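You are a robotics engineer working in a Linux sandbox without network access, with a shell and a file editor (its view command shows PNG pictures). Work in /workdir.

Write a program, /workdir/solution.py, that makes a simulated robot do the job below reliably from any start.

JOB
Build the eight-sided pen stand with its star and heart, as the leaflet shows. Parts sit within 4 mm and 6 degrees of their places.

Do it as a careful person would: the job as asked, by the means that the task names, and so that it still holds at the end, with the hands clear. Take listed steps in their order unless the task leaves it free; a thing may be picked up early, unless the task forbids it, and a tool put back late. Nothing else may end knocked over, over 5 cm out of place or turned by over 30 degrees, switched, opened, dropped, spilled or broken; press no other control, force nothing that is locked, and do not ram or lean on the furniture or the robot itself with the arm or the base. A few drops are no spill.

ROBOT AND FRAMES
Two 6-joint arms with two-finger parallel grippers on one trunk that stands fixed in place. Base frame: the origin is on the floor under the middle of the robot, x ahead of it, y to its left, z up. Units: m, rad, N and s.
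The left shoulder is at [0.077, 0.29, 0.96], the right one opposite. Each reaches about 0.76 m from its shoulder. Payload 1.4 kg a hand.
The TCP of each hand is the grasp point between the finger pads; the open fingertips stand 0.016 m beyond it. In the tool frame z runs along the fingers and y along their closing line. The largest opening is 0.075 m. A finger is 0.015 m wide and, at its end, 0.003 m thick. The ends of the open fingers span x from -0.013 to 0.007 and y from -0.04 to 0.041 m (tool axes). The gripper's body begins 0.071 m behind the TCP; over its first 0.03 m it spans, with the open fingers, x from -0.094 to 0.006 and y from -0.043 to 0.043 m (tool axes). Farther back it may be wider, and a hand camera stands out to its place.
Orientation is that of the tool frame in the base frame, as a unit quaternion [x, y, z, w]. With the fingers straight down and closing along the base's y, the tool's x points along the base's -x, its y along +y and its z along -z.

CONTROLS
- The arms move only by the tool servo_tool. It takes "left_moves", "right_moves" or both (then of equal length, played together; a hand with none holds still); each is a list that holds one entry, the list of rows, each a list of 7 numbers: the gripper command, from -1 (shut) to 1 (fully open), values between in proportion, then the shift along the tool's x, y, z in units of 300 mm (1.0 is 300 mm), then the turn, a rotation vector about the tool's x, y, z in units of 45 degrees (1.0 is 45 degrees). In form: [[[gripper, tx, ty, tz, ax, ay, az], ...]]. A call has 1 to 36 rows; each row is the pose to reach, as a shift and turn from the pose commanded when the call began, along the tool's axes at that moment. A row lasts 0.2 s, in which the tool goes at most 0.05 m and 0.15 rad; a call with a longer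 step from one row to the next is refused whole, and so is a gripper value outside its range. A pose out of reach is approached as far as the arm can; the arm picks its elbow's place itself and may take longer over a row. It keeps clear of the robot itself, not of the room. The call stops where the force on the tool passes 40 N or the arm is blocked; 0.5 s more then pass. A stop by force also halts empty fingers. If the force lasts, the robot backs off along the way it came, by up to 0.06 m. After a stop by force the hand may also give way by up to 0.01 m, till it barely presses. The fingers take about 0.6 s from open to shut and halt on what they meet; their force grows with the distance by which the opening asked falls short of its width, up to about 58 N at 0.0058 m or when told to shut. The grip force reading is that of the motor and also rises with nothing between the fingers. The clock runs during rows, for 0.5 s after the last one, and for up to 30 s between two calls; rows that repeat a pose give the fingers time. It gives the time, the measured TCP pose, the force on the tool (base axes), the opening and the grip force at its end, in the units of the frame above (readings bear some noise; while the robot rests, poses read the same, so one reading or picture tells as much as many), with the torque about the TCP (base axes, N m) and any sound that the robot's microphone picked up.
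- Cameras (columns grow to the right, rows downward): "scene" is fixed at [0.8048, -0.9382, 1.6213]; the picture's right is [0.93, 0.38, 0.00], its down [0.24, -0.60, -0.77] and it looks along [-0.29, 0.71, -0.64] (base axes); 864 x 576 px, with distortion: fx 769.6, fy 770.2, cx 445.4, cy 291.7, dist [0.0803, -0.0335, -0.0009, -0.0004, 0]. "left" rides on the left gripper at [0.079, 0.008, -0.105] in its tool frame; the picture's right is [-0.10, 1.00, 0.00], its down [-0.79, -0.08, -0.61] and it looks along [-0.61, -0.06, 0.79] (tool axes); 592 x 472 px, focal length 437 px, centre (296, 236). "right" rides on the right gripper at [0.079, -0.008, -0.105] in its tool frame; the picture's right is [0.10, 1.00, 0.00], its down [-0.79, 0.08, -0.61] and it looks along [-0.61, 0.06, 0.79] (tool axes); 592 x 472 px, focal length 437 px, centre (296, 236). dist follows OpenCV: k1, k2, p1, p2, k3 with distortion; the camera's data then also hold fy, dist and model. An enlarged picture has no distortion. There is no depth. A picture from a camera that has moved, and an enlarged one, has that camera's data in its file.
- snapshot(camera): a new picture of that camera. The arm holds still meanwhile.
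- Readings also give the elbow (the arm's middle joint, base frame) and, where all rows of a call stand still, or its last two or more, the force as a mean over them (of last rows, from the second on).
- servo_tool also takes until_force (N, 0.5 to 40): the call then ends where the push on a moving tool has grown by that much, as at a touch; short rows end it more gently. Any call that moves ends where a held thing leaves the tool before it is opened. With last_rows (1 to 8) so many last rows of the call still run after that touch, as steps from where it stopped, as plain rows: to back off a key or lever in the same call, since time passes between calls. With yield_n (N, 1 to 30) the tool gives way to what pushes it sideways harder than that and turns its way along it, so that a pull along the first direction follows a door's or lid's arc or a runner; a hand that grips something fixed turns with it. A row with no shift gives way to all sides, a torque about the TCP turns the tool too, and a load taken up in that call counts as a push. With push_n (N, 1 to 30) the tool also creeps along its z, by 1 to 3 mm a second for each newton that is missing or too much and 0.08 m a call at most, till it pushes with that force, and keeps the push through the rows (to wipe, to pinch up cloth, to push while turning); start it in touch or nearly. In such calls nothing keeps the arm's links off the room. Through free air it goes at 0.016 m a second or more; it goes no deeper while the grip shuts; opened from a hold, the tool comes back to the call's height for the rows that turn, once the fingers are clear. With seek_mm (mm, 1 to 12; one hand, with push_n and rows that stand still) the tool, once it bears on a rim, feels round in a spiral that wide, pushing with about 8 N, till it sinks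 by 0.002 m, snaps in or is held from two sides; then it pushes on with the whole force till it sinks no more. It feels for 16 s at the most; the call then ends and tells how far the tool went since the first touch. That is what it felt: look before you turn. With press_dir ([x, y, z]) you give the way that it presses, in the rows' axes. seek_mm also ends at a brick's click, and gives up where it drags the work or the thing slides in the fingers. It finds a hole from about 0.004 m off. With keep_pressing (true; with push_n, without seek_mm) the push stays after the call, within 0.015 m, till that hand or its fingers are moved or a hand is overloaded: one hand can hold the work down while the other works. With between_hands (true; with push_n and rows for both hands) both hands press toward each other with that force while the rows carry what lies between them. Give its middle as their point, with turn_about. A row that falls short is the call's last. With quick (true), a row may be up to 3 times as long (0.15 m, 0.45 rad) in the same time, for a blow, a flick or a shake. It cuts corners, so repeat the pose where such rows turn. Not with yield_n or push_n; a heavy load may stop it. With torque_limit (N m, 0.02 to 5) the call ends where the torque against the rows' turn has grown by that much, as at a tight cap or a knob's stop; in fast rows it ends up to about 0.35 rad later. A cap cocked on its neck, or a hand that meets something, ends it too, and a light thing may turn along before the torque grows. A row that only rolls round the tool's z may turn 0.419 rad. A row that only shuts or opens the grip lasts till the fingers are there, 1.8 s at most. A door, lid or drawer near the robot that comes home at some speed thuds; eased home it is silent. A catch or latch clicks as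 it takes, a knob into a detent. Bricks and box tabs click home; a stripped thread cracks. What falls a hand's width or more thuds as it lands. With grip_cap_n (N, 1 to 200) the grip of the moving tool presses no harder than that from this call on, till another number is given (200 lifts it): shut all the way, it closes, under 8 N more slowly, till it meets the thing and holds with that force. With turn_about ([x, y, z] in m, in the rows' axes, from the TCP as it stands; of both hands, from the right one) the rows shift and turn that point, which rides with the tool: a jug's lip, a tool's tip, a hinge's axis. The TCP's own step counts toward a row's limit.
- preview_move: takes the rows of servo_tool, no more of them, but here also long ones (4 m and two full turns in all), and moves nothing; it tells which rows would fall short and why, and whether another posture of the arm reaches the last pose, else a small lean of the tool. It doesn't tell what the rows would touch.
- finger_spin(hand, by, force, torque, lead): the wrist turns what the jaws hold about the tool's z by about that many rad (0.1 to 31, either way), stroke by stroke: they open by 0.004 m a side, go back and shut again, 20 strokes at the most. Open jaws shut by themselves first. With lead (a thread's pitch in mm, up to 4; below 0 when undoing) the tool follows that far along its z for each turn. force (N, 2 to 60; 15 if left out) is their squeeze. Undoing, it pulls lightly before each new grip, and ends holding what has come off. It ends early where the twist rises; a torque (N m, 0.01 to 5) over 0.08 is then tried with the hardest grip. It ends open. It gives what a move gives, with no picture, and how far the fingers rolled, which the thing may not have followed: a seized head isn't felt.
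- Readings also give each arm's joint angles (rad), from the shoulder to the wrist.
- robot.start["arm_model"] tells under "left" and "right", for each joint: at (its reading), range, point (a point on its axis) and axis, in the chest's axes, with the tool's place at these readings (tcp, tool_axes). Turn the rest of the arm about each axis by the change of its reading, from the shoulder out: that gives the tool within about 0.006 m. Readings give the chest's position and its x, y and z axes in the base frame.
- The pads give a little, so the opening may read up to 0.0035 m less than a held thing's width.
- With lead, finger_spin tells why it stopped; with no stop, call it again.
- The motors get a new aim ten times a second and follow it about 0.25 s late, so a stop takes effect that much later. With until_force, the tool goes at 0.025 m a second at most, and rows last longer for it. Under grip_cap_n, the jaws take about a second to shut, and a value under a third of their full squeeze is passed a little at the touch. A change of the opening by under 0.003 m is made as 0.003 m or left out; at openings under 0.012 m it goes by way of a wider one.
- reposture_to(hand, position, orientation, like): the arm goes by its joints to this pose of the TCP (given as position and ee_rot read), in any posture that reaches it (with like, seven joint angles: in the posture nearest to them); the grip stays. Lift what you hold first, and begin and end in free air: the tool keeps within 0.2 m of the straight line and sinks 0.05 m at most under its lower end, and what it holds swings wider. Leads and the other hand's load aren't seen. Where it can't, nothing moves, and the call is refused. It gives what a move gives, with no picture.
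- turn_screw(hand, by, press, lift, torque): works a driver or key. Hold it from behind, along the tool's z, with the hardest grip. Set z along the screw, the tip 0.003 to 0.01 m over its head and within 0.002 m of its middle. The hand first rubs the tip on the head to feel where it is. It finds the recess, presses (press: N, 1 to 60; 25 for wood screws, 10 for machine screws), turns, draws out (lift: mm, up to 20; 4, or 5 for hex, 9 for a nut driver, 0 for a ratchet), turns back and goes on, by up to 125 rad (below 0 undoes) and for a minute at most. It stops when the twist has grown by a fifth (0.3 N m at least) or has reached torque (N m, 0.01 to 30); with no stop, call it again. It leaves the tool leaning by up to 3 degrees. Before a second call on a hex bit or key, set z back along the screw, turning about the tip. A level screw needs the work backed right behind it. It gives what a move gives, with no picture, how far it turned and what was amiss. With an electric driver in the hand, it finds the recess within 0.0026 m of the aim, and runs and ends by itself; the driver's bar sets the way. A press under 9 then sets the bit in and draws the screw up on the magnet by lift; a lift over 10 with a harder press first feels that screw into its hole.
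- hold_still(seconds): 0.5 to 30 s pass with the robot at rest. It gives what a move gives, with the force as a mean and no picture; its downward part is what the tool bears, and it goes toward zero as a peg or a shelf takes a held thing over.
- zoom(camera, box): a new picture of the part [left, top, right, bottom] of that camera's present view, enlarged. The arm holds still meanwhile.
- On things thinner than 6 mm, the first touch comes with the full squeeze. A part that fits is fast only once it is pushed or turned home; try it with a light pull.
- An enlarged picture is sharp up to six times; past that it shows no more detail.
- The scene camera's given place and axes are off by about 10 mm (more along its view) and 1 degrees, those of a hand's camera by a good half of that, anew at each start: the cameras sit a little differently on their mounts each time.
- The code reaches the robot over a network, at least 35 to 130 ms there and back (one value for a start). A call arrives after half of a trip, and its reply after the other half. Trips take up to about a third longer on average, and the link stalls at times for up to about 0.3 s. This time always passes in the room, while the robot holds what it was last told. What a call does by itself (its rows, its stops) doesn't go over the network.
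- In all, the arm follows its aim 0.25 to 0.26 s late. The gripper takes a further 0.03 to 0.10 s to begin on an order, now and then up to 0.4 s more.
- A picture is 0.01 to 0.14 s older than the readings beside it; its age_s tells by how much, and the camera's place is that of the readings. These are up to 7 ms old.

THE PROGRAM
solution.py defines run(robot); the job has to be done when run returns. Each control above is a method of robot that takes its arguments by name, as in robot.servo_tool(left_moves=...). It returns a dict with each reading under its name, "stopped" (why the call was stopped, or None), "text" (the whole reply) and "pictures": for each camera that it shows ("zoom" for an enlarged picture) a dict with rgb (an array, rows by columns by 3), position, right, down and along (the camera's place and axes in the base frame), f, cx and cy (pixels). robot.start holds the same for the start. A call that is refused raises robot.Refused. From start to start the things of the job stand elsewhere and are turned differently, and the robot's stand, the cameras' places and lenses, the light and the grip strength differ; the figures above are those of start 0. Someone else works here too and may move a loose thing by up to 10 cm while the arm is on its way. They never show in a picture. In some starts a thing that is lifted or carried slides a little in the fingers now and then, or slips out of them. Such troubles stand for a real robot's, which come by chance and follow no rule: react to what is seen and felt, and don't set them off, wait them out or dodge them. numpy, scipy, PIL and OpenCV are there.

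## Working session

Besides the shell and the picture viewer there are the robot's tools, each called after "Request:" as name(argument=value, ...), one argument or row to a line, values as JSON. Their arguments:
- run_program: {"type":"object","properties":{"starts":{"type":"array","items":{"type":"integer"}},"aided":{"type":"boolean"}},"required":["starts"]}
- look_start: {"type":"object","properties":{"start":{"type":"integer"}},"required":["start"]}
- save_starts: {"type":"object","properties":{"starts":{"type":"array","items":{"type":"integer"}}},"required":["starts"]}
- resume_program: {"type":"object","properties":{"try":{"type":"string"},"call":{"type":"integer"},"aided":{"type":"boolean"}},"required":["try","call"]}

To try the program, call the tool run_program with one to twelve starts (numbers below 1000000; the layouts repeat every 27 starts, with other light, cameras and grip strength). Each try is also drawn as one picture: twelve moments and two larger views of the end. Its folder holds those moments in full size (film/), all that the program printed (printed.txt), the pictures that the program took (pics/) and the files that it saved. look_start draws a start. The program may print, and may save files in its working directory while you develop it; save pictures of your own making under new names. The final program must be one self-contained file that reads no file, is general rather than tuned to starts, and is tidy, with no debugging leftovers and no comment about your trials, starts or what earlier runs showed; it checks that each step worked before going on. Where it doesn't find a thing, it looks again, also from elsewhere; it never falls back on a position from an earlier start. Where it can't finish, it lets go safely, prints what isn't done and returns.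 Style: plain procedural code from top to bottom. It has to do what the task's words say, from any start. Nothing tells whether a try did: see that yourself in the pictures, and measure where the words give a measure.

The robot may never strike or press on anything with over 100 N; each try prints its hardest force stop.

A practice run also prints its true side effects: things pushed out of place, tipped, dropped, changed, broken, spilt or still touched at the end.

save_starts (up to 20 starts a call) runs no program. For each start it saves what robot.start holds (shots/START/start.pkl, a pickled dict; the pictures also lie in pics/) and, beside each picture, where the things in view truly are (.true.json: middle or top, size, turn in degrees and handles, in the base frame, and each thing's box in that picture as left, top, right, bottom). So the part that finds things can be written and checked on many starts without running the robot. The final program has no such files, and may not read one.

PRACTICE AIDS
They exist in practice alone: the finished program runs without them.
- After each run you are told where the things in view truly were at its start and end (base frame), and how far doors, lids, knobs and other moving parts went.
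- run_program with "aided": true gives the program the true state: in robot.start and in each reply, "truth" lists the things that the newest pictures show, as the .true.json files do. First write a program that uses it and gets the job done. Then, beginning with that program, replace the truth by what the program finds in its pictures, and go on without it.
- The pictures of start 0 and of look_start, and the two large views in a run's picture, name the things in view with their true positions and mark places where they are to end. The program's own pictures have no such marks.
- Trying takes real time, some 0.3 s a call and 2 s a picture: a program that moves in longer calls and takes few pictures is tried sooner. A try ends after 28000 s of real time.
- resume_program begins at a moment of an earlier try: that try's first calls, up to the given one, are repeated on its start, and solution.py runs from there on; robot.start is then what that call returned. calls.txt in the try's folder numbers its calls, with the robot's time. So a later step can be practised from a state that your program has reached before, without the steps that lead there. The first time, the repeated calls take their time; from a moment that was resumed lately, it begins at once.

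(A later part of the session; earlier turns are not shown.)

```bash
cd /workdir && cat src/i_handle.py src/j_base.py
```

```text
# ---------------------------------------------------------------- taking hold, measuring what is held, letting go

PAD = np.array([-4.5, 0, 5.5]) * MM
# For each kind of thing: the opening to come down with, its width between the fingers (mm), and the squeeze (N).
GRIPS = dict(liner=(75, 56, 8), rim=(34, 13.5, 30), plain=(26, 3, 200), green=(26, 3, 200), star=(26, 4, 200), heart=(26, 4, 200))
# For each part that goes into a hole: how high it is gripped, half its foot's width (mm), its lean on entering
# (degrees, forward), and the opening to let go with (mm).
STICKS = dict(plain=(107, 9.75, 5, 14), green=(107, 9.75, 5, 14), star=(112, 4.75, -10, 26), heart=(66, 4.75, -10, 22))


def pad_pose(point, heading, tilt):
    """As hand_pose, with the middle of the finger pads at the point."""
    return hand_pose(point, heading, tilt) @ pose(-PAD)


def load_pose(hand):
    return tool(hand) @ job.arms[hand].hold


def tool_for(hand, frame):
    """The tool pose that gives the load this pose."""
    return frame @ inv(job.arms[hand].hold)


def facing(hand, name, hold, spot):
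    """The spot, turned as far as the thing's symmetry allows so that the hand points away from its shoulder."""
    period = PERIOD[job.kinds[name]]
    return spot @ turn(z=period * round(wrap(bearing(hand, spot[:3, 3]) - heading_of(spot @ inv(hold))) / period))


def upright(name):
    return about(2, yaw_of(job.poses[name]), job.poses[name][:3, 3])


def as_taken(name, grasp):
    """The pose that a thing takes when the fingers close on it: upright, and the rim with a wall flat between them."""
    pad = pose(carry(grasp, PAD))
    skew = wrap(heading_of(grasp) - yaw_of(job.poses[name]), 45 * DEG) if name == "rim" else 0
    return pad @ turn(z=skew) @ inv(pad) @ upright(name)


def wobble():
    """Poses of the rim, from the level of the staves' tops, that draw in the staves that lean out.

    Its low side goes round, coming down outside each stave and rising again farther in.
    """
    return [shift(6 * MM * np.cos(angle), 6 * MM * np.sin(angle)) @ turn(-7 * DEG * np.sin(low), 7 * DEG * np.cos(low))
            for angle in np.arange(0, 570, 15) * DEG for low in [max(angle - 90 * DEG, 0)]]


def grasps_on(hand, name):
    """Tool poses in which to take a part, the best first."""
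    kind, frame = job.kinds[name], upright(name)
    way = bearing(hand, frame[:3, 3])
    if kind == "liner":
        return [pad_pose(carry(frame, (0, 0, 0.056 + 0.0003 * (tilt - 45))), way + swing * DEG, tilt * DEG)
                for tilt in range(45, 71, 5) for swing in (0, 20, -20, 40, -40)]
    if kind == "rim":
        frame = frame @ turn(z=45 * DEG * round(wrap(way - yaw_of(frame)) / (45 * DEG)))
        flats = [frame @ turn(z=swing * DEG) for swing in (0, 45, -45)]
        ways = [(2.3, 0, tilt) for tilt in (45, 50, 55)] + [(-4, skew, 57) for skew in (0, 20, -20)]
        return [pad_pose(carry(flat, np.array([along, side * 33.3, 20]) * MM), yaw_of(flat) + skew * DEG, tilt * DEG)
                for along, skew, tilt in ways for flat in flats for side in (1, -1)]
    return [pad_pose(carry(frame, np.array([3, 0, STICKS[kind][0]]) * MM), yaw_of(frame), tilt * DEG) for tilt in range(35, 71, 5)]


def choose_grasp(hand, name, spot):
    """The grasp that is best clear and in reach both where the part is and where it is to go; None if there is none."""
    kind = job.kinds[name]
    width, lean = GRIPS[kind][0] * MM, STICKS[kind][2] * DEG if kind in STICKS else 0
    best, best_merit = None, 0
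    for grasp in grasps_on(hand, name):
        hold = inv(grasp) @ as_taken(name, grasp)
        place = facing(hand, name, hold, spot)
        stops = [place, lifted(place, 0.02), lifted(place, 0.035) @ turn(y=lean)]
        swayed = [lifted(place, 0.011) @ sway for sway in wobble()[6:30:3] if name == "rim"]
        poses = [grasp, lifted(grasp, 0.03)] + [stop @ inv(hold) for stop in stops]
        slack = min(joints_for(hand, frame)[1] for frame in poses + [stop @ inv(hold) for stop in swayed])
        gap = min(clearances(hand, poses[:2], width, [name]).min(),
                  clearances(hand, poses[2:], width, [name] + (group_of("base") if name in STAVES else [])).min())
        merit = min(slack, 0.012 if name == "rim" else 0.02) + 2 * min(gap, 0.006)
        if slack > 6 * MM and gap > 2 * MM and merit > best_merit + 1 * MM:
            best, best_merit = grasp, merit
    return best


def pinch(hand, name, grasp, wide, width, force):
    """Comes down on a grasp with the fingers so wide, and shuts them; they have to stop at about this width."""
    support = job.stands_in.get(name, name)
    grip(hand, wide)
    travel(hand, raised(hand, grasp, 0.045, 0.03 if name == "liner" else 0.0))
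    settle(hand, lifted(grasp, 0.026))
    before = job.poses[support]
    if not refit(support, 0.02) or gap_between(before, job.poses[support])[0] > 5 * MM:
        raise Stuck(f"the {job.kinds[support]} is not where it was")
    step_through(hand, grasp, pace=0.004)
    if gap_between(tool(hand), grasp)[0] > 3.5 * MM:
        nudge(hand, grasp)
    if abs(grip(hand, 0, force, 4 if force > 10 else 8) - width) > max(2 * MM, 0.2 * width):
        raise Stuck(f"the {hand} hand missed the {job.kinds[name]}")


def pick(hand, names, spot):
    """Lifts one of these parts, held so that it can be put at the spot."""
    arm = job.arms[hand]
    if arm.load:
        return
    locate(job.stands_in.get(names[0], names[0]))
    name, grasp = next(((name, grasp) for name in names for grasp in [choose_grasp(hand, name, spot)] if grasp is not None), (None, None))
    if name is None:
        raise Stuck(f"the {hand} hand cannot reach the {job.kinds[names[0]]} part")
    wide, width, force = GRIPS[job.kinds[name]]
    job.holds[name] = inv(grasp) @ as_taken(name, grasp)
    pinch(hand, name, grasp, wide * MM, width * MM, force)
    off_centre = (inv(grasp) @ tool(hand))[1, 3]
    arm.load, arm.hold = name, shift(y=off_centre) @ inv(tool(hand)) @ as_taken(name, grasp)
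    job.stands_in.pop(name, None)
    step_through(hand, lifted(grasp, 0.02), raised(hand, grasp, 0.04, 0), pace=0.006)


def stand_views(cameras, points, doubt, others):
    """Views of the base and these points, each matched to the base. The scene camera tells if the base has moved."""
    views = []
    for camera in cameras:
        base = things_of(["base"])
        ring = carry(job.poses["base"], np.c_[circle(0.055, 8), np.full(8, 0.02)])
        view = look(camera, np.vstack([ring, points]), doubt + 6 * MM)
        if camera == "scene":
            motion, share = fit([view], base, others, reaches_for(2.5 * doubt), LEVEL)
            if share < 0.4:
                raise Stuck("the base is not where it was")
            displace(group_of("base"), motion)
        else:
            share = aim_camera(view, base, others, 8 * MM)
        if share >= 0.4:
            views.append(view)
    return views


def measure(hand, name, frame, doubt, spread, pivot):
    """Matches a part near a pose at the base, through the scene camera and that of the other hand. Gives its pose, or None."""
    part = [(job.kinds[name], frame)]
    views = stand_views(["scene", other_hand(hand)], points_of(part), doubt, things_of(standing("base", name)) + part)
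    motion, share = best_fit(views, part, things_of(standing(name)), doubt, spread, pivot)
    return motion @ frame if share > 0.45 else None


def measure_load(hand, doubt, needed=True):
    """Measures how the hand holds its load. Gives whether the load was to be seen."""
    arm = job.arms[hand]
    spread = [doubt] * 3 + [doubt / 0.5, doubt / 0.06, doubt / 0.5]
    seen = measure(hand, arm.load, load_pose(hand), doubt, spread, tool(hand) @ pose(PAD))
    if seen is not None:
        arm.hold = inv(tool(hand)) @ seen
    elif needed:
        raise Stuck(f"the {job.kinds[arm.load]} part is not where the {hand} hand should hold it")
    return seen is not None


def let_go(hand, width, place):
    """Opens the fingers, rises, and notes the load's place."""
    arm = job.arms[hand]
    here = tool(hand)
    job.poses[arm.load], arm.load = place, None
    grip(hand, width)
    step_through(hand, lifted(here, 0.02), raised(hand, here, 0.05, 0), pace=0.006)


# ---------------------------------------------------------------- sliding and turning the base
# The left hand sets staves whose faces lie along its arm, so the base is turned for each pair of pockets.
# A turn of the base is told by the direction of its block, counted from the left arm's direction.

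PLATE = prism(box(-104, 52, -52, 52), 6, 6.1, 0)["points"][:-4:12]
RADIUS = dict(liner=28 * MM, rim=43 * MM)
BLOCK_TURNS = (0, -90, -45, -135)


def plate_points(frames):
    return np.vstack([carry(frame, PLATE) for frame in frames])


def work_pose(block, across=None):
    """The base's pose beside the holder for a turn of it."""
    for along in np.arange(0.135, 0.2, 0.005):
        ring = carry(job.poses["holder"], (along, job.across if across is None else across, 0))
        frame = about(2, bearing("left", ring) + (block + 180) * DEG, ring)
        if gaps_to(plate_points([frame]), things_of(["holder"])).min() > 0.01:
            break
    return frame


def work_sweep(across=None):
    return [work_pose(block, across) for block in range(0, -136, -15)]


def choose_work_place():
    """Picks the place along the holder at which the base has most room to turn."""
    job.across = max(np.arange(-0.08, 0.05, 0.01), key=lambda across: min(
        room_at(plate_points(work_sweep(across))).min(), 0.035) - 0.1 * abs(across + 0.03))
    job.focus = work_pose(-90)[:3, 3]


def loose_parts():
    return [name for name in standing() if name in RADIUS and name not in job.stands_in]


def in_the_way(name, path):
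    centre = job.poses[name][None, :3, 3] + 6 * MM * UP
    gaps = np.linalg.norm(plate_points(path) - centre, axis=1).reshape(len(path), -1).min(1) - RADIUS[name]
    return gaps.min() < min(0.012, gaps[0] - 2 * MM)


def base_routes(goal):
    """Ways for the base to slide to a goal, turning either way round about some place."""
    start = job.poses["base"]
    swing = wrap(yaw_of(goal) - yaw_of(start))
    first, last = start[:3, 3], goal[:3, 3]
    grid = [carry(job.poses["holder"], (x, y, 0)) for x in np.arange(0.14, 0.33, 0.03) for y in np.arange(-0.11, 0.08, 0.03)]
    for via in [(first + last) / 2, first, last] + grid:
        for angle in (swing, swing - np.copysign(2 * np.pi, swing)):
            for share in (0.5, 0):
                stops = np.array([(*first, 0), (*via, share * angle), (*via, (1 - share) * angle), (*last, angle)])
                lengths = np.r_[0, np.cumsum(np.linalg.norm(np.diff(stops, axis=0) * (1, 1, 1, 0.1), axis=1) + 1e-6)]
                marks = np.linspace(0, lengths[-1], int(lengths[-1] / 0.008) + 3)
                rows = np.array([np.interp(marks, lengths, column) for column in stops.T]).T
                yield lengths[-1], [about(2, yaw_of(start) + row[3], row[:3]) for row in rows]


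def plan_slide(goal):
    """The base's poses on the shortest way that is clear of the holder and the table's limits, and of loose parts if it can."""
    def cost(route):
        length, path = route
        points = plate_points(path)
        gaps = np.minimum(room_at(points) - 5 * MM, gaps_to(points, things_of(["holder"]))).reshape(len(path), -1).min(1)
        farthest = max(np.hypot(*(frame[:3, 3] - shoulder("right"))[:2]) for frame in path[1:])
        return (length + 60 * max(min(0.008, gaps[0]) - gaps.min(), 0) + 20 * max(farthest - 0.69, 0)
                + 0.3 * sum(in_the_way(name, path) for name in loose_parts()))
    return min(base_routes(goal), key=cost)[1]


def set_aside(name, path):
    """Puts a loose part on a free spot, away from these poses of the base and from the hand that slides it."""
    spots = np.array([(x, y, TABLE) for x in np.arange(0.2, 0.8, 0.015) for y in np.arange(-0.55, 0.3, 0.015)])
    obstacles = [("base", frame) for frame in path[::2]] + things_of(standing(name))
    distance = np.linalg.norm((spots - shoulder("right"))[:, :2], axis=1)
    margins = [room_at(spots) - RADIUS[name], gaps_to(spots + 6 * MM * UP, obstacles) - RADIUS[name] - 0.01, 0.69 - distance, distance - 0.42,
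               carry(inv(job.poses["holder"]), spots)[:, 0]]
    if name == "liner":
        wrists = [frame[:3, 3] - 0.11 * turn(z=bearing("right", frame[:3, 3]))[:3, 0] for frame in path]
        margins.append(cKDTree(wrists).query(spots)[0] - 0.07)
    merit = np.minimum(np.min(margins, 0), 0.025) - 0.04 * np.linalg.norm(spots - job.poses[name][:3, 3], axis=1)
    if np.min(margins, 0)[merit.argmax()] < 0:
        raise Stuck(f"there is no free place for the {name}")
    spot = pose(spots[merit.argmax()])
    pick("right", [name], spot)
    spot = facing("right", name, job.arms["right"].hold, spot)
    travel("right", raised("right", tool_for("right", spot), 0.04, 0))
    step_through("right", tool_for("right", lifted(spot, 0.02)), tool_for("right", lifted(spot, -1.5 * MM)))
    let_go("right", GRIPS[name][0] * MM, spot)
    park("right")
    locate(name)


def base_grasps():
    """Ways to hold the base: by a stave that stands in it, else by its boss. Each as (thing, tool pose, width, opening, force)."""
    staves = [name for name in group_of("base") if name in STAVES]
    for name in staves:
        frame = job.poses[name]
        for quarter in range(4):
            heading, width = yaw_of(frame) + quarter * 90 * DEG, (0.003, 0.019)[quarter % 2]
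            if abs(wrap(heading - bearing("right", frame[:3, 3]))) < 80 * DEG:
                for tilt in (35, 45, 55):
                    yield name, pad_pose(carry(frame, (0, 0, 0.107)), heading, tilt * DEG), width, width + 0.02, 200
    if group_of("base") == ["base"]:
        boss = carry(job.poses["base"], (0, 0, 0.043))
        for tilt in range(35, 61, 5):
            for swing in sorted(range(-60, 61, 15), key=abs):
                yield "base", pad_pose(boss, bearing("right", boss) + swing * DEG, tilt * DEG), 0.047, FULL_OPENING, 200


def plan_stroke(path):
    """The grasp with which the right hand gets the base farthest along the path, and how many poses that is."""
    best, best_merit = (None, 0), 0
    for choice in base_grasps():
        name, grasp, _, wide, _ = choice
        tools = [frame @ inv(path[0]) @ grasp for frame in path]
        count = next((k for k, frame in enumerate(tools) if not in_reach("right", [frame, lifted(frame, 0.03)])), len(path))
        gap = clearances("right", [grasp], wide, [name])[0]
        if count + 1 <= best_merit or count < 2 or gap < 1 * MM:
            continue
        count = int(np.cumprod(clearances("right", tools[:count], wide, group_of("base")) > 8 * MM).sum())
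        merit = count + min(gap, 0.006) / 0.01
        if count > 1 and merit > best_merit:
            best, best_merit = (choice, count), merit
    return best


def slide_base(choice, path):
    """Takes hold of the base, slides it along these poses and lets go where it has got to."""
    name, grasp, width, wide, force = choice
    pinch("right", name, grasp, wide, width, force)
    relative = inv(job.poses["base"]) @ tool("right")
    job.arms["right"].aim = joints("right")
    play("right", [joints_for("right", lifted(frame @ relative, 1.5 * MM))[0] for frame in path + path[-1:]])
    displace(group_of("base"), path[-1] @ inv(job.poses["base"]))
    if name != "base" and refit("base", 0.02):
        step_through("right", job.poses["base"] @ relative)
    here = tool("right")
    grip("right", min(wide, width + 0.014) if name != "base" else wide)
    step_through("right", lifted(here, 0.02), raised("right", here, 0.05, 0), pace=0.006)


def bring_base(block):
    """Gets the base to its place beside the holder, turned as asked, with no loose part where it has to turn."""
    for _ in range(7):
        locate("base")
        goal = work_pose(block)
        far, turned = gap_between(job.poses["base"], goal)
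        if far < 0.015 and turned < 7 * DEG:
            return
        park("left")
        for name in loose_parts():
            locate(name)
        path = plan_slide(goal)
        choice, count = plan_stroke(path)
        blocking = [name for name in loose_parts() if in_the_way(name, path) or (name == "liner" and count < min(len(path), 5))]
        if job.arms["right"].load or blocking:
            set_aside(job.arms["right"].load or blocking[0], path + work_sweep())
        elif choice is None:
            raise Stuck("the right hand gets no hold on the base")
        else:
            slide_base(choice, path[:count])
            park("right")
    raise Stuck("the base does not get to its place")
```

```bash
cd /workdir && cat src/e_robot.py src/y_run.py; ls runs 2>/dev/null | tail -3; ls | head -40; cat dev/pics.py
```

```text
# ---------------------------------------------------------------- moving the arms

job = SimpleNamespace()
SHAKE = np.array([0.012, 0.03, -0.03, 0.025, 0.012, 0.012])
LAG = np.array([0.0042, 0.017, 0.012, 0.014, 0.0075, 0.005])
FULL_OPENING = 0.075


class Stuck(Exception):
    """A step cannot be finished."""


def call(control, **arguments):
    reply = getattr(job.robot, control)(**arguments)
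    if "left_position" in reply:
        job.reading = reply
    return reply


def read_tool(hand):
    return pose(job.reading[hand + "_position"], Rotation.from_quat(job.reading[hand + "_ee_rot"]).as_matrix())


def joints(hand):
    return backward(hand, read_tool(hand))[0]


def tool_at(hand, q):
    return true_tool(hand, q, job.arms[hand].errors)


def tool(hand):
    return tool_at(hand, joints(hand))


def opening(hand):
    return job.reading[hand + "_width"]


def joints_for(hand, frame):
    """The joint readings at which the tool truly has this pose, and the margin (m) by which it is in reach."""
    errors = job.arms[hand].errors
    q, slack = backward(hand, inv(foot_of(errors)) @ frame)
    q = q - errors[:6]
    wrist = np.hypot(*(carry(frame, -TCP_FROM_WRIST) - shoulder(hand))[:2])
    stretch = backward(hand, forward(hand, q))[1] if q[2] > 0.3 else -0.01
    return q, min(slack, stretch, 0.1 * np.minimum(q - JOINT_LOW, JOINT_HIGH - q).min(), wrist - 0.17)


def in_reach(hand, frames):
    return all(joints_for(hand, frame)[1] > 6 * MM for frame in frames)


def hand_pose(point, heading, tilt):
    """The TCP at a point; the fingers, leaning by tilt from straight down, point along the heading and close across it."""
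    return pose(point) @ turn(z=heading) @ turn(y=-tilt) @ np.diag([-1.0, 1, -1, 1])


def bearing(hand, point):
    return np.arctan2(*(point - shoulder(hand))[1::-1])


def send(hand, commands, **options):
    """Sends joint angles as rows."""
    arm = job.arms[hand]
    while len(commands):
        steps = [inv(forward(hand, arm.sent)) @ forward(hand, q) for q in commands[:36]]
        count = next((k for k, step in enumerate(steps) if np.linalg.norm(rotvec(step)) > 2.6), len(steps))
        rows = [[float(x) for x in (arm.grip, *step[:3, 3] / 0.3, *rotvec(step) / (45 * DEG))] for step in steps[:count]]
        reply = call("servo_tool", **{hand + "_moves": [rows]}, **options)
        arm.sent, commands = commands[count - 1], commands[count:]
        if reply["stopped"] or "out of reach" in reply["text"]:
            arm.aim = arm.sent = joints(hand)
            raise Stuck(f"the {hand} arm was stopped: {reply['stopped'] or 'out of reach'}")


def play(hand, path):
    """Moves along joint angles, each joint led by what its friction holds back."""
    arm = job.arms[hand]
    lead, commands = arm.sent - arm.sag - arm.aim, []
    for q in path:
        lead = np.clip(lead + np.clip(4 * (q - arm.aim), -0.6 * LAG, 0.6 * LAG), -LAG, LAG)
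        commands.append(q + lead + arm.sag)
        arm.aim = q
    send(hand, commands)


def eased(count):
    return (1 - np.cos(np.pi * np.arange(1, count + 1) / count)) / 2


def gap_between(first, second):
    return np.linalg.norm((second - first)[:3, 3]), np.linalg.norm(rotvec(inv(first) @ second))


def between(first, second, part):
    return pose(first[:3, 3] + part * (second - first)[:3, 3], first[:3, :3] @ rot(part * rotvec(inv(first) @ second)))


def paced(hand, curve, pace):
    """Joint angles along a curve (from 0 to 1), eased, with at most pace (m) or 3 * pace (rad) a row."""
    frames = [forward(hand, curve(part)) for part in np.linspace(0, 1, 21)]
    fastest = max(max(far, turned / 3) for far, turned in map(gap_between, frames, frames[1:])) * 20
    return [curve(part) for part in eased(max(2, int(np.ceil(fastest * np.pi / 2 / pace))))]


def straight(hand, start, goal, pace):
    first = tool_at(hand, start)
    return paced(hand, lambda part: joints_for(hand, between(first, goal, part))[0], pace)


def step_through(hand, *goals, pace=0.003):
    """Moves through these poses in short, even steps."""
    start, path = tool_at(hand, job.arms[hand].aim), []
    for goal in goals:
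        far, turned = gap_between(start, goal)
        count = max(3, int(np.ceil(max(far, turned / 3) / pace)))
        path += [joints_for(hand, between(start, goal, (k + 1) / count))[0] for k in range(count)]
        start = goal
    play(hand, path)


def nudge(hand, goal):
    """Moves to a nearby pose from where the tool has really got to."""
    job.arms[hand].aim = joints(hand)
    step_through(hand, goal, pace=0.002)


def shaken(q, strength=1.0, count=18):
    """Commands that wiggle ever less about a posture, so that the joints' friction doesn't hold them off it."""
    return [q + SHAKE * strength * (-1) ** k * (1 - k / count) for k in range(count + 1)]


def settle(hand, goal, within_mm=1.5, tries=2):
    """Brings the tool to a nearby pose in spite of the friction."""
    arm = job.arms[hand]
    wanted = joints_for(hand, goal)[0]
    for _ in range(tries):
        send(hand, [q + arm.sag for q in straight(hand, arm.aim, goal, 0.012) + shaken(wanted)])
        arm.aim = joints(hand)
        far, turned = gap_between(tool(hand), goal)
        arm.sag = np.clip(arm.sag + 0.4 * (wanted - arm.aim), -0.04, 0.04)
        if max(far, 0.1 * turned) < within_mm * MM:
            return


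def grip(hand, width, force=200, rows=4):
    """Sets the fingers' opening and the most that they squeeze. Gives the opening that they reach."""
    arm = job.arms[hand]
    arm.grip = float(np.clip(2 * width / FULL_OPENING - 1, -1, 1))
    send(hand, [arm.sent] * rows, grip_cap_n=force)
    return opening(hand)


def run(robot):
    begin(robot)
    for number, (_, step, arguments) in enumerate(STEPS):
        if not attempt(step, arguments):
            print("Not so:", "; ".join(aim for aim, _, _ in STEPS[number:]))
            break
    attempt(finish, ())
033_start60
033_start63
033_start66
dev
pics
runs
shots
solution.py
src
start0
tmp
# pics.py RUNDIR cols scale call|lo-hi ...   montage of the zoom pictures at these calls
import sys,glob,cv2
sys.path.insert(0,'/workdir/dev'); from mont import montage
def zooms(d):
    calls=[int(l.split()[0]) for l in open(d+'/calls.txt') if l.strip().endswith('zoom')]
    pics=sorted(glob.glob(d+'/pics/*_zoom.png'),key=lambda f:int(f.split('/')[-1].split('_')[0]))
    return dict(zip(calls[len(calls)-len(pics):],pics))
if __name__=='__main__':
    d=sys.argv[1] if '/' in sys.argv[1] else 'runs/'+sys.argv[1]; Z=zooms(d); want=[]
    for a in sys.argv[4:]:
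        lo,hi=(map(int,a.split('-')) if '-' in a else (int(a),int(a))); want+=[c for c in Z if lo<=c<=hi]
    montage([cv2.imread(Z[c]) for c in want],int(sys.argv[2]),float(sys.argv[3]),labels=[str(c) for c in want])
```

```bash
cd /workdir && ls runs/033_start54 | head -40; grep -n "STEP\|step" runs/033_start54/log.txt | tail -8; awk '/STEP 11|step 11/{f=1} f' runs/033_start54/log.txt | cut -c1-170 | head -90
```

```text
calls.txt
ck_0_s0.pkl
ck_116_s4.pkl
ck_146_s5.pkl
ck_193_s6.pkl
ck_219_s7.pkl
ck_268_s8.pkl
ck_299_s9.pkl
ck_354_s10.pkl
ck_36_s1.pkl
ck_389_s11.pkl
ck_52_s2.pkl
ck_679_s12.pkl
ck_729_s13.pkl
ck_760_s14.pkl
ck_85_s3.pkl
dump.pkl
film
film.png
log.pkl
log.txt
pics
printed.txt
solution.py
```

```bash
cd /workdir && cat dev/build.py; wc -l dev/*; cat tmp/x2.py
```

```text
# build.py [dev [FROM_CHECKPOINT|-] [UPTO] [extra files]]
import sys,glob
parts=[open(f).read() for f in sorted(glob.glob('/workdir/src/[a-y]_*.py'))]
a=sys.argv[1:]
if a:
    src=None
    if len(a)>1 and a[1]!='-':
        run,step=a[1].split(':'); src=glob.glob("/workdir/runs/%s*/ck_*_s%s.pkl"%(run,step))[0]; print(src)
    parts+=['\nFROM=%r\nUPTO=%s\n'%(src,a[2] if len(a)>2 else 99),open('/workdir/dev/harness.py').read()]+[open(f).read() for f in a[3:]]
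open('/workdir/solution.py','w').write(''.join(parts))
compile(''.join(parts),'solution.py','exec')
   93 dev/base0.py
   11 dev/build.py
    6 dev/ck.py
   61 dev/dry.py
    6 dev/ed.py
   13 dev/errs.py
   46 dev/geo1.py
   82 dev/geo2.py
   13 dev/geo3.py
  150 dev/harness.py
   16 dev/kin.py
   17 dev/kp.py
   25 dev/lib.py
   14 dev/mont.py
   12 dev/pics.py
   11 dev/replay.py
   11 dev/shares.py
    9 dev/sum.py
   13 dev/t1.py
   18 dev/taps.py
   20 dev/z1.py
   11 dev/zc.py
  658 total

_play=play
def play(hand,path):
    if hand=='right' and len(path)==38 and job.arms[hand].load=='rim':
        for k in range(0,38,6):
            _play(hand,path[k:k+6]); T=inv(target('right',DEV.seat)); shout((T@load_pose('right'))[:3,3]*1000,(T@tool_at('right',job.arms['right'].aim)@job.arms['right'].hold)[:3,3]*1000,force('right'))
        look('scene',points_of(things_of(group_of('base'))),0.03); tell_truth(); shout(DEV.last_truth.replace('z14 ','').replace('st r',''))
    else: _play(hand,path)
```

```bash
cd /workdir && cat dev/harness.py; awk '$1>=389 && $1<480' runs/033_start54/log.txt | cut -c1-200 | head -70
```

```text
# ======== dev harness
import pickle, time, sys, traceback
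np.set_printoptions(precision=1,suppress=True,linewidth=200)
DEV=SimpleNamespace(calls=0,n=0,t0=time.time(),truth=[],views=[],out=open('log.txt','w'),pics=False,last_truth='')
def say(*a):
    print('#%d'%DEV.calls,*a,file=DEV.out,flush=True)
def shout(*a): say(*a); print('#%d'%DEV.calls,*a)
_call=call
def call(control,**a):
    r=_call(control,**a); DEV.calls+=1; DEV.last=r
    if r.get('truth'):
        t=r['truth']; t=t.get('things',t) if isinstance(t,dict) else t
        DEV.truth=t
    if r.get('stopped'): shout('STOP',r['stopped'][:150])
    elif 'out of reach' in r.get('text',''): shout('OUT OF REACH')
    for line in r.get('text','').split('\n'):
        if 'sound' in line or 'hear' in line.split(':')[0]: say('SOUND',line[:150])
    return r
def pstr(F): return '(%.1f %.1f %.1f | %.1f %.1f %.1f)'%(*(F[:3,3]*1000),*(rotvec(F)/DEG))
def overlay(view,things,others=[],reach=2):
    im=np.clip(view['rgb'][...,::-1]*170,0,255).astype(np.uint8)
    if not things: return im
    o=outline_of(view,things,others)
    if len(o[0])==0: return im
    f,w=find_edges(view,o,reach)
    for u,ww in zip(project(view,o[0]),w):
        cv2.circle(im,tuple((u*16).astype(int)),14,(0,255,0) if ww>0.1 else (255,0,0),-1,cv2.LINE_AA,4)
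    return im
def show(tag,view,things=[],others=[]):
    DEV.n+=1; cv2.imwrite('v%04d_%d_%s.jpg'%(DEV.calls,DEV.n,tag),overlay(view,things,others))
def checkpoint(tag):
    d={k:v for k,v in vars(job).items() if k not in('robot','reading')}
    pickle.dump(d,open('ck_%d_%s.pkl'%(DEV.calls,tag),'wb'))
def restore(robot,path):
    vars(job).update(pickle.load(open(path,'rb'))); job.robot=robot; job.reading=robot.start; vars(job).setdefault('holds',{})
    DEV.calls=int(path.split('ck_')[-1].split('_')[0])
    if 'left_position' not in job.reading: call('hold_still',seconds=0.5)
def force(hand): return np.array(job.reading[hand+'_ft_force'])
def around(name,before=None,after=None):
    f=globals()[name]
    def g(*a,**k):
        b=before(*a,**k) if before else None
        try: r=f(*a,**k)
        except Stuck:
            if after: after('STUCK',b,*a,**k)
            raise
        if after: after(r,b,*a,**k)
        return r
    globals()[name]=g
_look=look
def look(*a,**k):
    v=_look(*a,**k); v['n']=DEV.calls; v['name']=a[0]; DEV.views=DEV.views[-3:]+[v]; return v
_fit=fit
def fit(*a,**k):
    r=_fit(*a,**k); DEV.shares=getattr(DEV,'shares',[])[-3:]+[r[1]]; return r
_best_fit=best_fit; DEV.dump=[]
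NAMES=dict(plain='plain stave',green='green stave',star='card star',heart='card heart',liner='card liner',rim='eight-sided rim')
def true_error(kind,F):
    base=[t for t in DEV.truth if t['name']=='pen stand base']; same=[t for t in DEV.truth if t['name']==NAMES[kind]]
    if not base or not same: return None
    B=pose(base[0]['centre'])@turn(z=base[0]['yaw']*DEG)@shift(0.026,0,-base[0]['size'][2]/2)
    mid=carry(F,(0,0,np.ptp(points_of([(kind,np.eye(4))],1)[:,2])/2))
    return min((carry(job.poses['base']@inv(B),t['centre']) for t in same),key=lambda p:np.linalg.norm(p-mid)),mid
def best_fit(*a,**k):
    keep=DEV.shares[-2:]; first=_fit(a[0],a[1],a[2],reaches_for(2.5*a[3]),a[4],a[5]); r=_best_fit(*a,**k); DEV.shares=keep+[r[1]]
    kind,F=a[1][0]; e=true_error(kind,r[0]@F); DEV.err=(F[:3,:3].T@(e[1]-e[0])/MM) if e else None
    DEV.dump.append(dict(n=DEV.calls,step=DEV.step,views=[(v['n'],v['name'],v['camera'].copy()) for v in a[0]],args=a[1:],true=e and e[0],result=r))
    if r[1]!=first[1]: say('    restart %.2f -> %.2f'%(first[1],r[1]),pstr(inv(first[0]@F)@r[0]@F))
    return r
def _ml(r,b,hand,doubt,**k):
    r={True:'',False:'HIDDEN'}.get(r,r)
    a=job.arms[hand]; T=tool(hand)
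    say('  measure',r or '',np.array(DEV.shares[-3:])*100,'change',pstr(inv(T@b[0])@load_pose(hand)),'err',DEV.err,'at',pstr(inv(target(hand,DEV.seat))@load_pose(hand)))
    if DEV.pics or r:
        for v in DEV.views[-2:]: show('m',v,[(job.kinds[a.load],load_pose(hand))]+things_of(['base']),things_of(standing('base')))
around('measure_load',lambda hand,doubt,**k:(job.arms[hand].hold.copy(),job.poses['base'].copy()),_ml)
def _me(r,b,hand,name,frame,doubt,*a):
    if name==job.arms[hand].load and job.arms[hand].grip==-1: return
    say('  confirm',name,np.array(DEV.shares[-3:])*100,pstr(inv(frame)@r) if isinstance(r,np.ndarray) else r,'err',DEV.err)
    if not isinstance(r,np.ndarray) or DEV.shares[-1]<0.5:
        for v in DEV.views[-2:]: show('c',v,[(job.kinds[name],r if isinstance(r,np.ndarray) else frame)],things_of(standing(name)))
around('measure',None,_me)
def _rf(r,b,name,*a):
    say('  refit',name,r,'%.2f'%DEV.shares[-1],pstr(inv(b)@job.poses[name]))
    if not r or DEV.shares[-1]<0.6: show('refit',DEV.views[-1],things_of(group_of(name)),things_of(standing(*group_of(name))))
around('refit',lambda name,*a:job.poses[name].copy(),_rf)
around('find',None,lambda r,b,name,*a:say('  find',name,r))
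around('pinch',None,lambda r,b,hand,name,grasp,*a:say('  pinch',name,r or '','tilt %.0f off %.0f'%(np.arccos(-grasp[2,2])/DEG,wrap(heading_of(grasp)-bearing(hand,grasp[:3,3]))/DEG),'width',opening(hand),pstr(inv(grasp)@tool(hand))))
around('insert',lambda m,o:setattr(DEV,'seat',m))
around('lower_onto',lambda m,o:setattr(DEV,'seat',m))
around('offset_from',None,lambda r,b,hand,seat:say('    offset',r,'F',force(hand)))
around('set_aside',lambda n,p:say('ASIDE',n))
around('slide_base',lambda c,p:say('SLIDE',c[0],len(p)),lambda r,b,c,p:say('  slid',pstr(inv(p[-1])@job.poses['base'])))
around('sight',None,lambda r,b,*a:say('  sight',r,'%.2f'%DEV.shares[-1]))
around('stave_outside',None,lambda r,b,*a:say('  outside',r))
def _ff(r,b,name):
    F=job.poses[name]; same=[t for t in DEV.truth if t['name']==NAMES[job.kinds[name]]]; mid=carry(F,(0,0,middle_of(job.kinds[name])))
    t=min(same,key=lambda t:np.linalg.norm(t['centre']-mid)) if same else None
    say('  fallen',name,r,mid*1000,F[:3,2]*100,'up %.2f'%F[2,1],t and (t['centre'],t['yaw'],t['tilt']))
    if r:
        for v in DEV.views[-3:]: show('f',v,things_of([name]),things_of(standing(name)))
around('find_fallen',None,_ff)
around('take_by_edges',None,lambda r,b,hand,name,grasp,hold:say('  edges',hand,r or '','tilt %.0f'%(np.arccos(-grasp[2,2])/DEG),'width',opening(hand),pstr(inv(hold))))
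around('lay_down',None,lambda r,b,hand:say('  laid',hand,r or ''))
around('pass_over',None,lambda r,b,name,R,L:say('  passed',r or '',opening('left'),joints_for('right',R),joints_for('left',L)))
around('regroup',lambda:say('REGROUP'))
_print=print
def print(*a,**k):
    if a and a[0]=='Trouble:': say('TROUBLE',*a[1:]); a=('#%d'%DEV.calls,)+a
    _print(*a,**k)
DEV.log=[]
def _sd(r,b,hand,c,**o):
    a=job.arms[hand]; DEV.log.append(dict(n=DEV.calls,hand=hand,by=[f.name for f in traceback.extract_stack()][-7:-2],aim=a.aim.copy(),sag=a.sag.copy(),sent=a.sent.copy(),q=joints(hand),q0=b,path=np.array(c),F=force(hand),load=a.load))
around('send',lambda hand,c,**o:joints(hand),_sd)
def tell_truth():
    T=DEV.truth
    base=[t for t in T if t['name']=='pen stand base']
    if not base: return
    B=pose(base[0]['centre'])@turn(z=base[0]['yaw']*DEG)@shift(0.026,0,-base[0]['size'][2]/2)
    out=[]
    for t in T:
        p=carry(inv(B),t['centre'])*1000
        if t is not base[0] and np.hypot(*p[:2])<90: out.append('%s r%.0f a%.0f z%.0f t%d'%(t['name'].split()[0][:2]+t['name'].split()[-1][:2],np.hypot(*p[:2]),np.arctan2(p[1],p[0])/DEG,(t['foot_top_z'][0]-TABLE)*1000,t['tilt']))
    DEV.last_truth=', '.join(out); say('TRUTH',DEV.last_truth)
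def verdict():
    if not DEV.truth: return ''
    bad=[]; items=DEV.last_truth.split(', ')
    for it in items:
        n,r,a,z,t=it.split(); r,a,z,t=(float(x[1:]) for x in (r,a,z,t)); p=r*np.array([np.cos(a*DEG),np.sin(a*DEG)])
        want,zz={'cali':((0,0),30),'eiri':((0,0),117),'cast':((-78,24),14),'cahe':((-78,-24),14)}.get(n,(None,14))
        if want is None: b=round((a-45*(n=='grst'))/90)*90+45*(n=='grst'); want=31.5*np.array([np.cos(b*DEG),np.sin(b*DEG)])
        if np.linalg.norm(p-want)>2.5 or abs(z-zz)>1 or t>2: bad.append(it)
    return '%d parts; off: %s'%(len(items),bad)
def run(robot):
    first=0
    if FROM: restore(robot,FROM); first=int(FROM.split('_')[-1][1:-4])
    else: begin(robot)
    for number in range(first,min(UPTO,len(STEPS))):
        aim,step,arguments=STEPS[number]
        DEV.step=number; checkpoint('s%d'%number); say('=====',number,aim,'%.0fs'%(time.time()-DEV.t0))
        try:
            if not attempt(step,arguments): shout('GAVE UP',aim); break
        except Exception: shout('CRASH',traceback.format_exc()[-300:]); break
        if DEV.truth: tell_truth()
    else: checkpoint('s%d'%(number+1))
    attempt(finish,()); look('scene',points_of(things_of(group_of('base'))),0.03) if 'base' in job.poses else 0; tell_truth()
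    shout('FINAL',verdict())
    pickle.dump(DEV.dump,open('dump.pkl','wb')); pickle.dump(DEV.log,open('log.pkl','wb')); shout('end %.0fs'%(time.time()-DEV.t0))
```

```bash
cd /workdir && awk '/===== 11/{f=1} f' runs/033_start54/log.txt | grep -v "measure" | cut -c1-130 | head -70
```

```text
#389 ===== 11 the rim is on 729s
#392   refit base True 0.98 (0.0 0.0 -0.0 | -0.0 0.0 -0.0)
#393   refit rim True 0.93 (0.0 -0.0 -0.0 | -0.0 0.0 0.0)
#398   refit rim True 0.91 (0.0 0.1 -0.0 | -0.0 0.0 -0.0)
#400   pinch rim  tilt 45 off -25 width 0.0123 (0.1 1.6 0.8 | 0.1 -0.2 0.1)
#408     offset [ 1.6  2.  18.8] F [-0.8 -0.2  0.1]
#411     offset [-0.2 -0.2 21.1] F [-1.4 -0.4  0.4]
#415     offset [0.4 0.2 5.2] F [-0.5 -0.7  0. ]
#415     offset [0.4 0.2 5.2] F [-0.5 -0.7  0. ]
#418     offset [ 5.2 -1.3  4.6] F [ 0.2 -0.3  3.5]
#423     offset [-1.4 -0.1 18.3] F [-0.4 -0.3 -1. ]
#427     offset [0.  0.5 5.3] F [-3.9 -1.4  0. ]
#427     offset [0.  0.5 5.3] F [-3.9 -1.4  0. ]
#430     offset [ 5.1 -1.2  4.6] F [-0.2  0.5  2.7]
#434     offset [-0.8  0.3 18.7] F [0.9 1.5 0.2]
#438     offset [ 0.  -0.1  4.6] F [-3.9 -2.5 -1. ]
#438     offset [ 0.  -0.1  4.6] F [-3.9 -2.5 -1. ]
#441     offset [ 4.6 -1.1  4.6] F [-0.7  1.   2.2]
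#445     offset [ 0.4 -0.9 19.7] F [ 0.9  1.  -0.4]
#449     offset [-0.9 -0.1  5.1] F [-2.  -0.9 -1.2]
#449     offset [-0.9 -0.1  5.1] F [-2.  -0.9 -1.2]
#452     offset [ 3.7 -0.7  4.6] F [0.  0.  2.5]
#456     offset [-0.8 -1.6 19.4] F [-0.9 -1.  -0.7]
#460     offset [-0.7  0.1  5.1] F [-3.2 -1.3 -0.7]
#460     offset [-0.7  0.1  5.1] F [-3.2 -1.3 -0.7]
#463     offset [ 5.1 -0.5  4.4] F [0.1 0.7 1.9]
#464 TROUBLE the rim does not go down on its seat
#464 REGROUP
#467   refit base True 0.99 (-0.0 0.0 -0.0 | -0.0 0.0 0.0)
#474     offset [ 1.4  2.  19.3] F [-0.2  0.3 -0.2]
#478     offset [-0.   0.5  5. ] F [-2.  -1.1 -0.2]
#478     offset [-0.   0.5  5. ] F [-2.  -1.1 -0.2]
#481     offset [ 5.1 -1.8  4.7] F [1.9 1.5 2.4]
#485     offset [-1.7 -1.4 19.7] F [ 0.4  1.  -1.3]
#489     offset [-0.3  0.3  4.1] F [-3.  -1.5 -0.4]
#489     offset [-0.3  0.3  4.1] F [-3.  -1.5 -0.4]
#492     offset [ 5.5 -0.4  4.4] F [1.2 0.2 2.4]
#497     offset [-1.7  0.  19.7] F [-1.7 -0.8 -0.8]
#501     offset [0.6 0.3 5. ] F [-1.9 -1.  -1.2]
#501     offset [0.6 0.3 5. ] F [-1.9 -1.  -1.2]
#504     offset [ 5.4 -2.6  4.4] F [0.5 0.3 2.1]
#508     offset [-1.2 -1.7 19.8] F [-1.4 -0.4 -0.4]
#512     offset [0.2 0.2 4.9] F [-1.6  0.8 -0.5]
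#512     offset [0.2 0.2 4.9] F [-1.6  0.8 -0.5]
#515     offset [ 5.8 -1.9  4.6] F [0.3 1.  3.4]
#519     offset [ 0.2  0.2 18.2] F [ 0.1 -0.5  0.7]
#523     offset [ 0.2 -0.3  5.2] F [ 0.5 -0.9 -0.3]
#523     offset [ 0.2 -0.3  5.2] F [ 0.5 -0.9 -0.3]
#526     offset [ 4.1 -2.4  4.5] F [0.  0.5 3.2]
#530     offset [-1.1 -0.  19. ] F [-0.4 -1.2  0.4]
#534     offset [0.7 0.4 4.7] F [-5.1 -3.6 -0.9]
#534     offset [0.7 0.4 4.7] F [-5.1 -3.6 -0.9]
#537     offset [ 6.1 -1.9  4.4] F [-0.1  0.1  2.9]
#538 TROUBLE the rim does not go down on its seat
#538 REGROUP
#541   refit base True 0.99 (0.0 -0.0 -0.0 | -0.0 0.0 -0.0)
#547     offset [ 1.2  0.7 19.8] F [1.1 0.5 0.6]
#551     offset [0.3 0.1 5.1] F [-4.2 -2.7 -1. ]
#551     offset [0.3 0.1 5.1] F [-4.2 -2.7 -1. ]
#554     offset [ 5.4 -0.3  4.5] F [-0.3  0.3  2.4]
#558     offset [-0.6 -0.9 19.2] F [ 0.2  0.2 -0.7]
#562     offset [-1.5 -0.5  4.3] F [-3.1 -1.8 -0.9]
#562     offset [-1.5 -0.5  4.3] F [-3.1 -1.8 -0.9]
#565     offset [ 4.6 -1.8  4.7] F [-1.1  0.4  0.9]
#570     offset [-1.2 -0.8 19.4] F [-0.5 -1.3 -0.8]
#574     offset [ 0.1 -1.   5.8] F [-3.5 -1.6 -0.8]
#574     offset [ 0.1 -1.   5.8] F [-3.5 -1.6 -0.8]
#577     offset [ 5.4 -1.7  4.5] F [0.4 1.  2.2]
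#582     offset [-1.7 -0.3 18. ] F [-0.7 -0.5 -1.5]
#586     offset [ 0.1 -0.   6.3] F [-6.4 -2.7 -0.4]
```

```bash
cd /workdir && python3 dev/pics.py 033_start54 4 0.45 400-440
```

```text
(no output)
```

View /workdir/tmp/m.png

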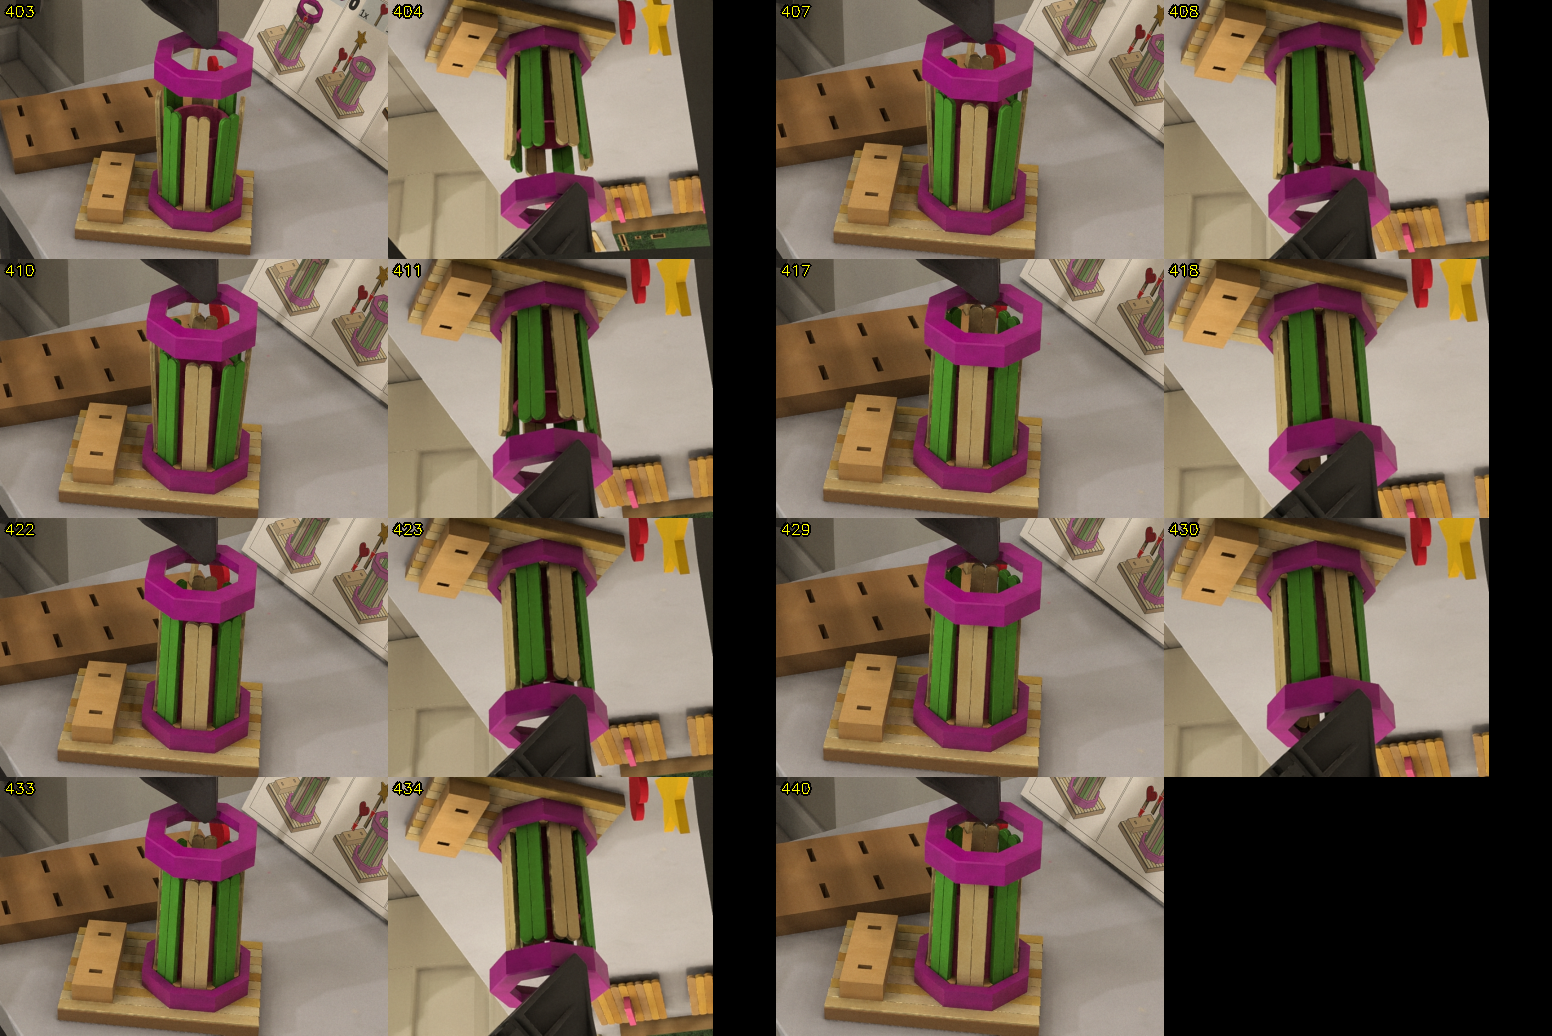

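```bash
cd /workdir && awk '/===== 11/{f=1} f' runs/033_start54/log.txt | grep "measure" | cut -c1-200 | head -8;  awk '/===== 11/{f=1} f' runs/033_start54/log.txt | grep -B12 "===== 12" | cut -c1-220; grep TRUTH runs/033_start54/log.txt | sed -n '10,12p'; ls runs/033_start54/pics | tail -3; tail -3 runs/033_start54/calls.txt
```

```text
#404   measure  [98.  94.8 92.8] change (0.9 -1.9 -2.3 | -0.4 0.1 -0.2) err [-0.3 -0.6 -0.8] at (0.4 -1.7 36.9 | 0.1 0.1 -0.3)
#408   measure  [97.  91.7 85. ] change (1.1 1.4 0.5 | 0.0 0.0 0.1) err [-0.4 -0.3 -0.9] at (1.6 2.0 18.8 | 0.2 0.2 0.2)
#411   measure  [98.8 94.2 88.9] change (-0.1 -0.4 0.3 | -0.1 -0.0 0.0) err [ 0.2 -0.7 -1.6] at (-0.2 -0.2 21.1 | -0.0 -0.1 0.1)
#418   measure  [98.6 94.  90.2] change (1.1 0.6 1.0 | -0.3 -0.1 0.1) err [ 0.7 -0.2 -1.1] at (5.2 -1.3 4.6 | -0.8 -1.0 -0.0)
#423   measure  [98.4 95.4 87.9] change (-1.1 -0.5 -1.3 | 0.3 0.3 -0.0) err [-0.1 -0.1 -1.4] at (-1.4 -0.1 18.3 | 0.2 0.2 -0.1)
#430   measure  [98.6 93.  87.5] change (0.9 0.7 1.0 | -0.4 -0.2 0.1) err [ 0.6 -0.1 -1.2] at (5.1 -1.2 4.6 | -0.6 -1.3 0.0)
#434   measure  [98.8 93.5 83.8] change (-0.7 -0.6 -0.9 | 0.3 0.2 0.0) err [-0.3 -0.2 -1. ] at (-0.8 0.3 18.7 | 0.4 0.4 0.1)
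#441   measure  [99.1 93.1 86.5] change (0.6 0.5 1.0 | -0.3 -0.1 0.0) err [ 0.1 -0.1 -1.1] at (4.6 -1.1 4.6 | -0.4 -1.1 0.2)
#660     offset [-0.2  0.4  5.4] F [-3.6 -2.6 -1.2]
#663   measure  [98.4 92.9 92.7] change (1.1 1.5 0.5 | -0.0 0.1 0.1) err [ 0.3  0.1 -1.3] at (2.0 0.9 -0.6 | -0.1 0.1 0.1)
#663     offset [ 2.   0.9 -0.6] F [0.6 0.7 1.2]
#665   outside False
#667   measure  [97.9 93.9 92.7] change (-0.1 -0.1 0.0 | -0.0 -0.0 0.0) err [ 0.3 -0.1 -1.3] at (2.0 0.8 -0.6 | -0.1 0.1 0.1)
#667     offset [ 2.   0.8 -0.6] F [0.6 0.7 1.2]
#670   measure  [98.4 92.3 92.1] change (0.1 0.2 -1.4 | -0.0 0.1 0.0) err [-0.1 -0.3 -1.7] at (2.9 -1.1 -0.0 | -0.0 -0.7 0.0)
#670     offset [ 2.9 -1.1 -0. ] F [ 2.3  3.  -0.7]
#673   measure  [97.4 93.3 91.2] change (-0.7 -0.9 0.2 | 0.1 0.1 -0.0) err [ 0.  -0.2 -0.9] at (-2.7 -0.0 -0.2 | -0.0 0.4 -0.1)
#673     offset [-2.7 -0.  -0.2] F [ 1.6  0.8 -1.6]
#677   confirm rim [97.3 94.5 92.6] (-2.7 -0.2 -0.4 | -0.2 0.2 0.0) err [-0.1 -0.3 -1.1]
#679 TRUTH cali r1 a117 z30 t0, eiri r3 a-138 z117 t0, plst r30 a1 z14 t2, grst r31 a45 z14 t1, plst r31 a-89 z14 t1, grst r30 a-44 z14 t2, plst r30 a92 z14 t1, grst r31 a-134 z14 t2, plst r31 a-180 z14 t1, grst r31 a136
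#679 ===== 12 the star is in 1487s
#354 TRUTH cali r1 a177 z30 t0, plst r33 a-0 z14 t2, grst r31 a45 z14 t0, plst r32 a-89 z14 t0, grst r34 a-45 z14 t3, plst r33 a91 z14 t3, plst r33 a180 z14 t2, grst r34 a135 z14 t3
#389 TRUTH cali r1 a177 z30 t0, plst r33 a-0 z14 t2, grst r31 a45 z14 t0, plst r31 a-89 z14 t0, grst r34 a-45 z14 t3, plst r33 a91 z14 t3, grst r31 a-136 z14 t0, plst r34 a-179 z14 t3, grst r34 a137 z14 t3
#679 TRUTH cali r1 a117 z30 t0, eiri r3 a-138 z117 t0, plst r30 a1 z14 t2, grst r31 a45 z14 t1, plst r31 a-89 z14 t1, grst r30 a-44 z14 t2, plst r30 a92 z14 t1, grst r31 a-134 z14 t2, plst r31 a-180 z14 t1, grst r31 a136 z14 t0
819_zoom.png
824_zoom.json
824_zoom.png
762 1443.3 s servo_tool
763 1445.1 s servo_tool
764 1445.1 s zoom
```

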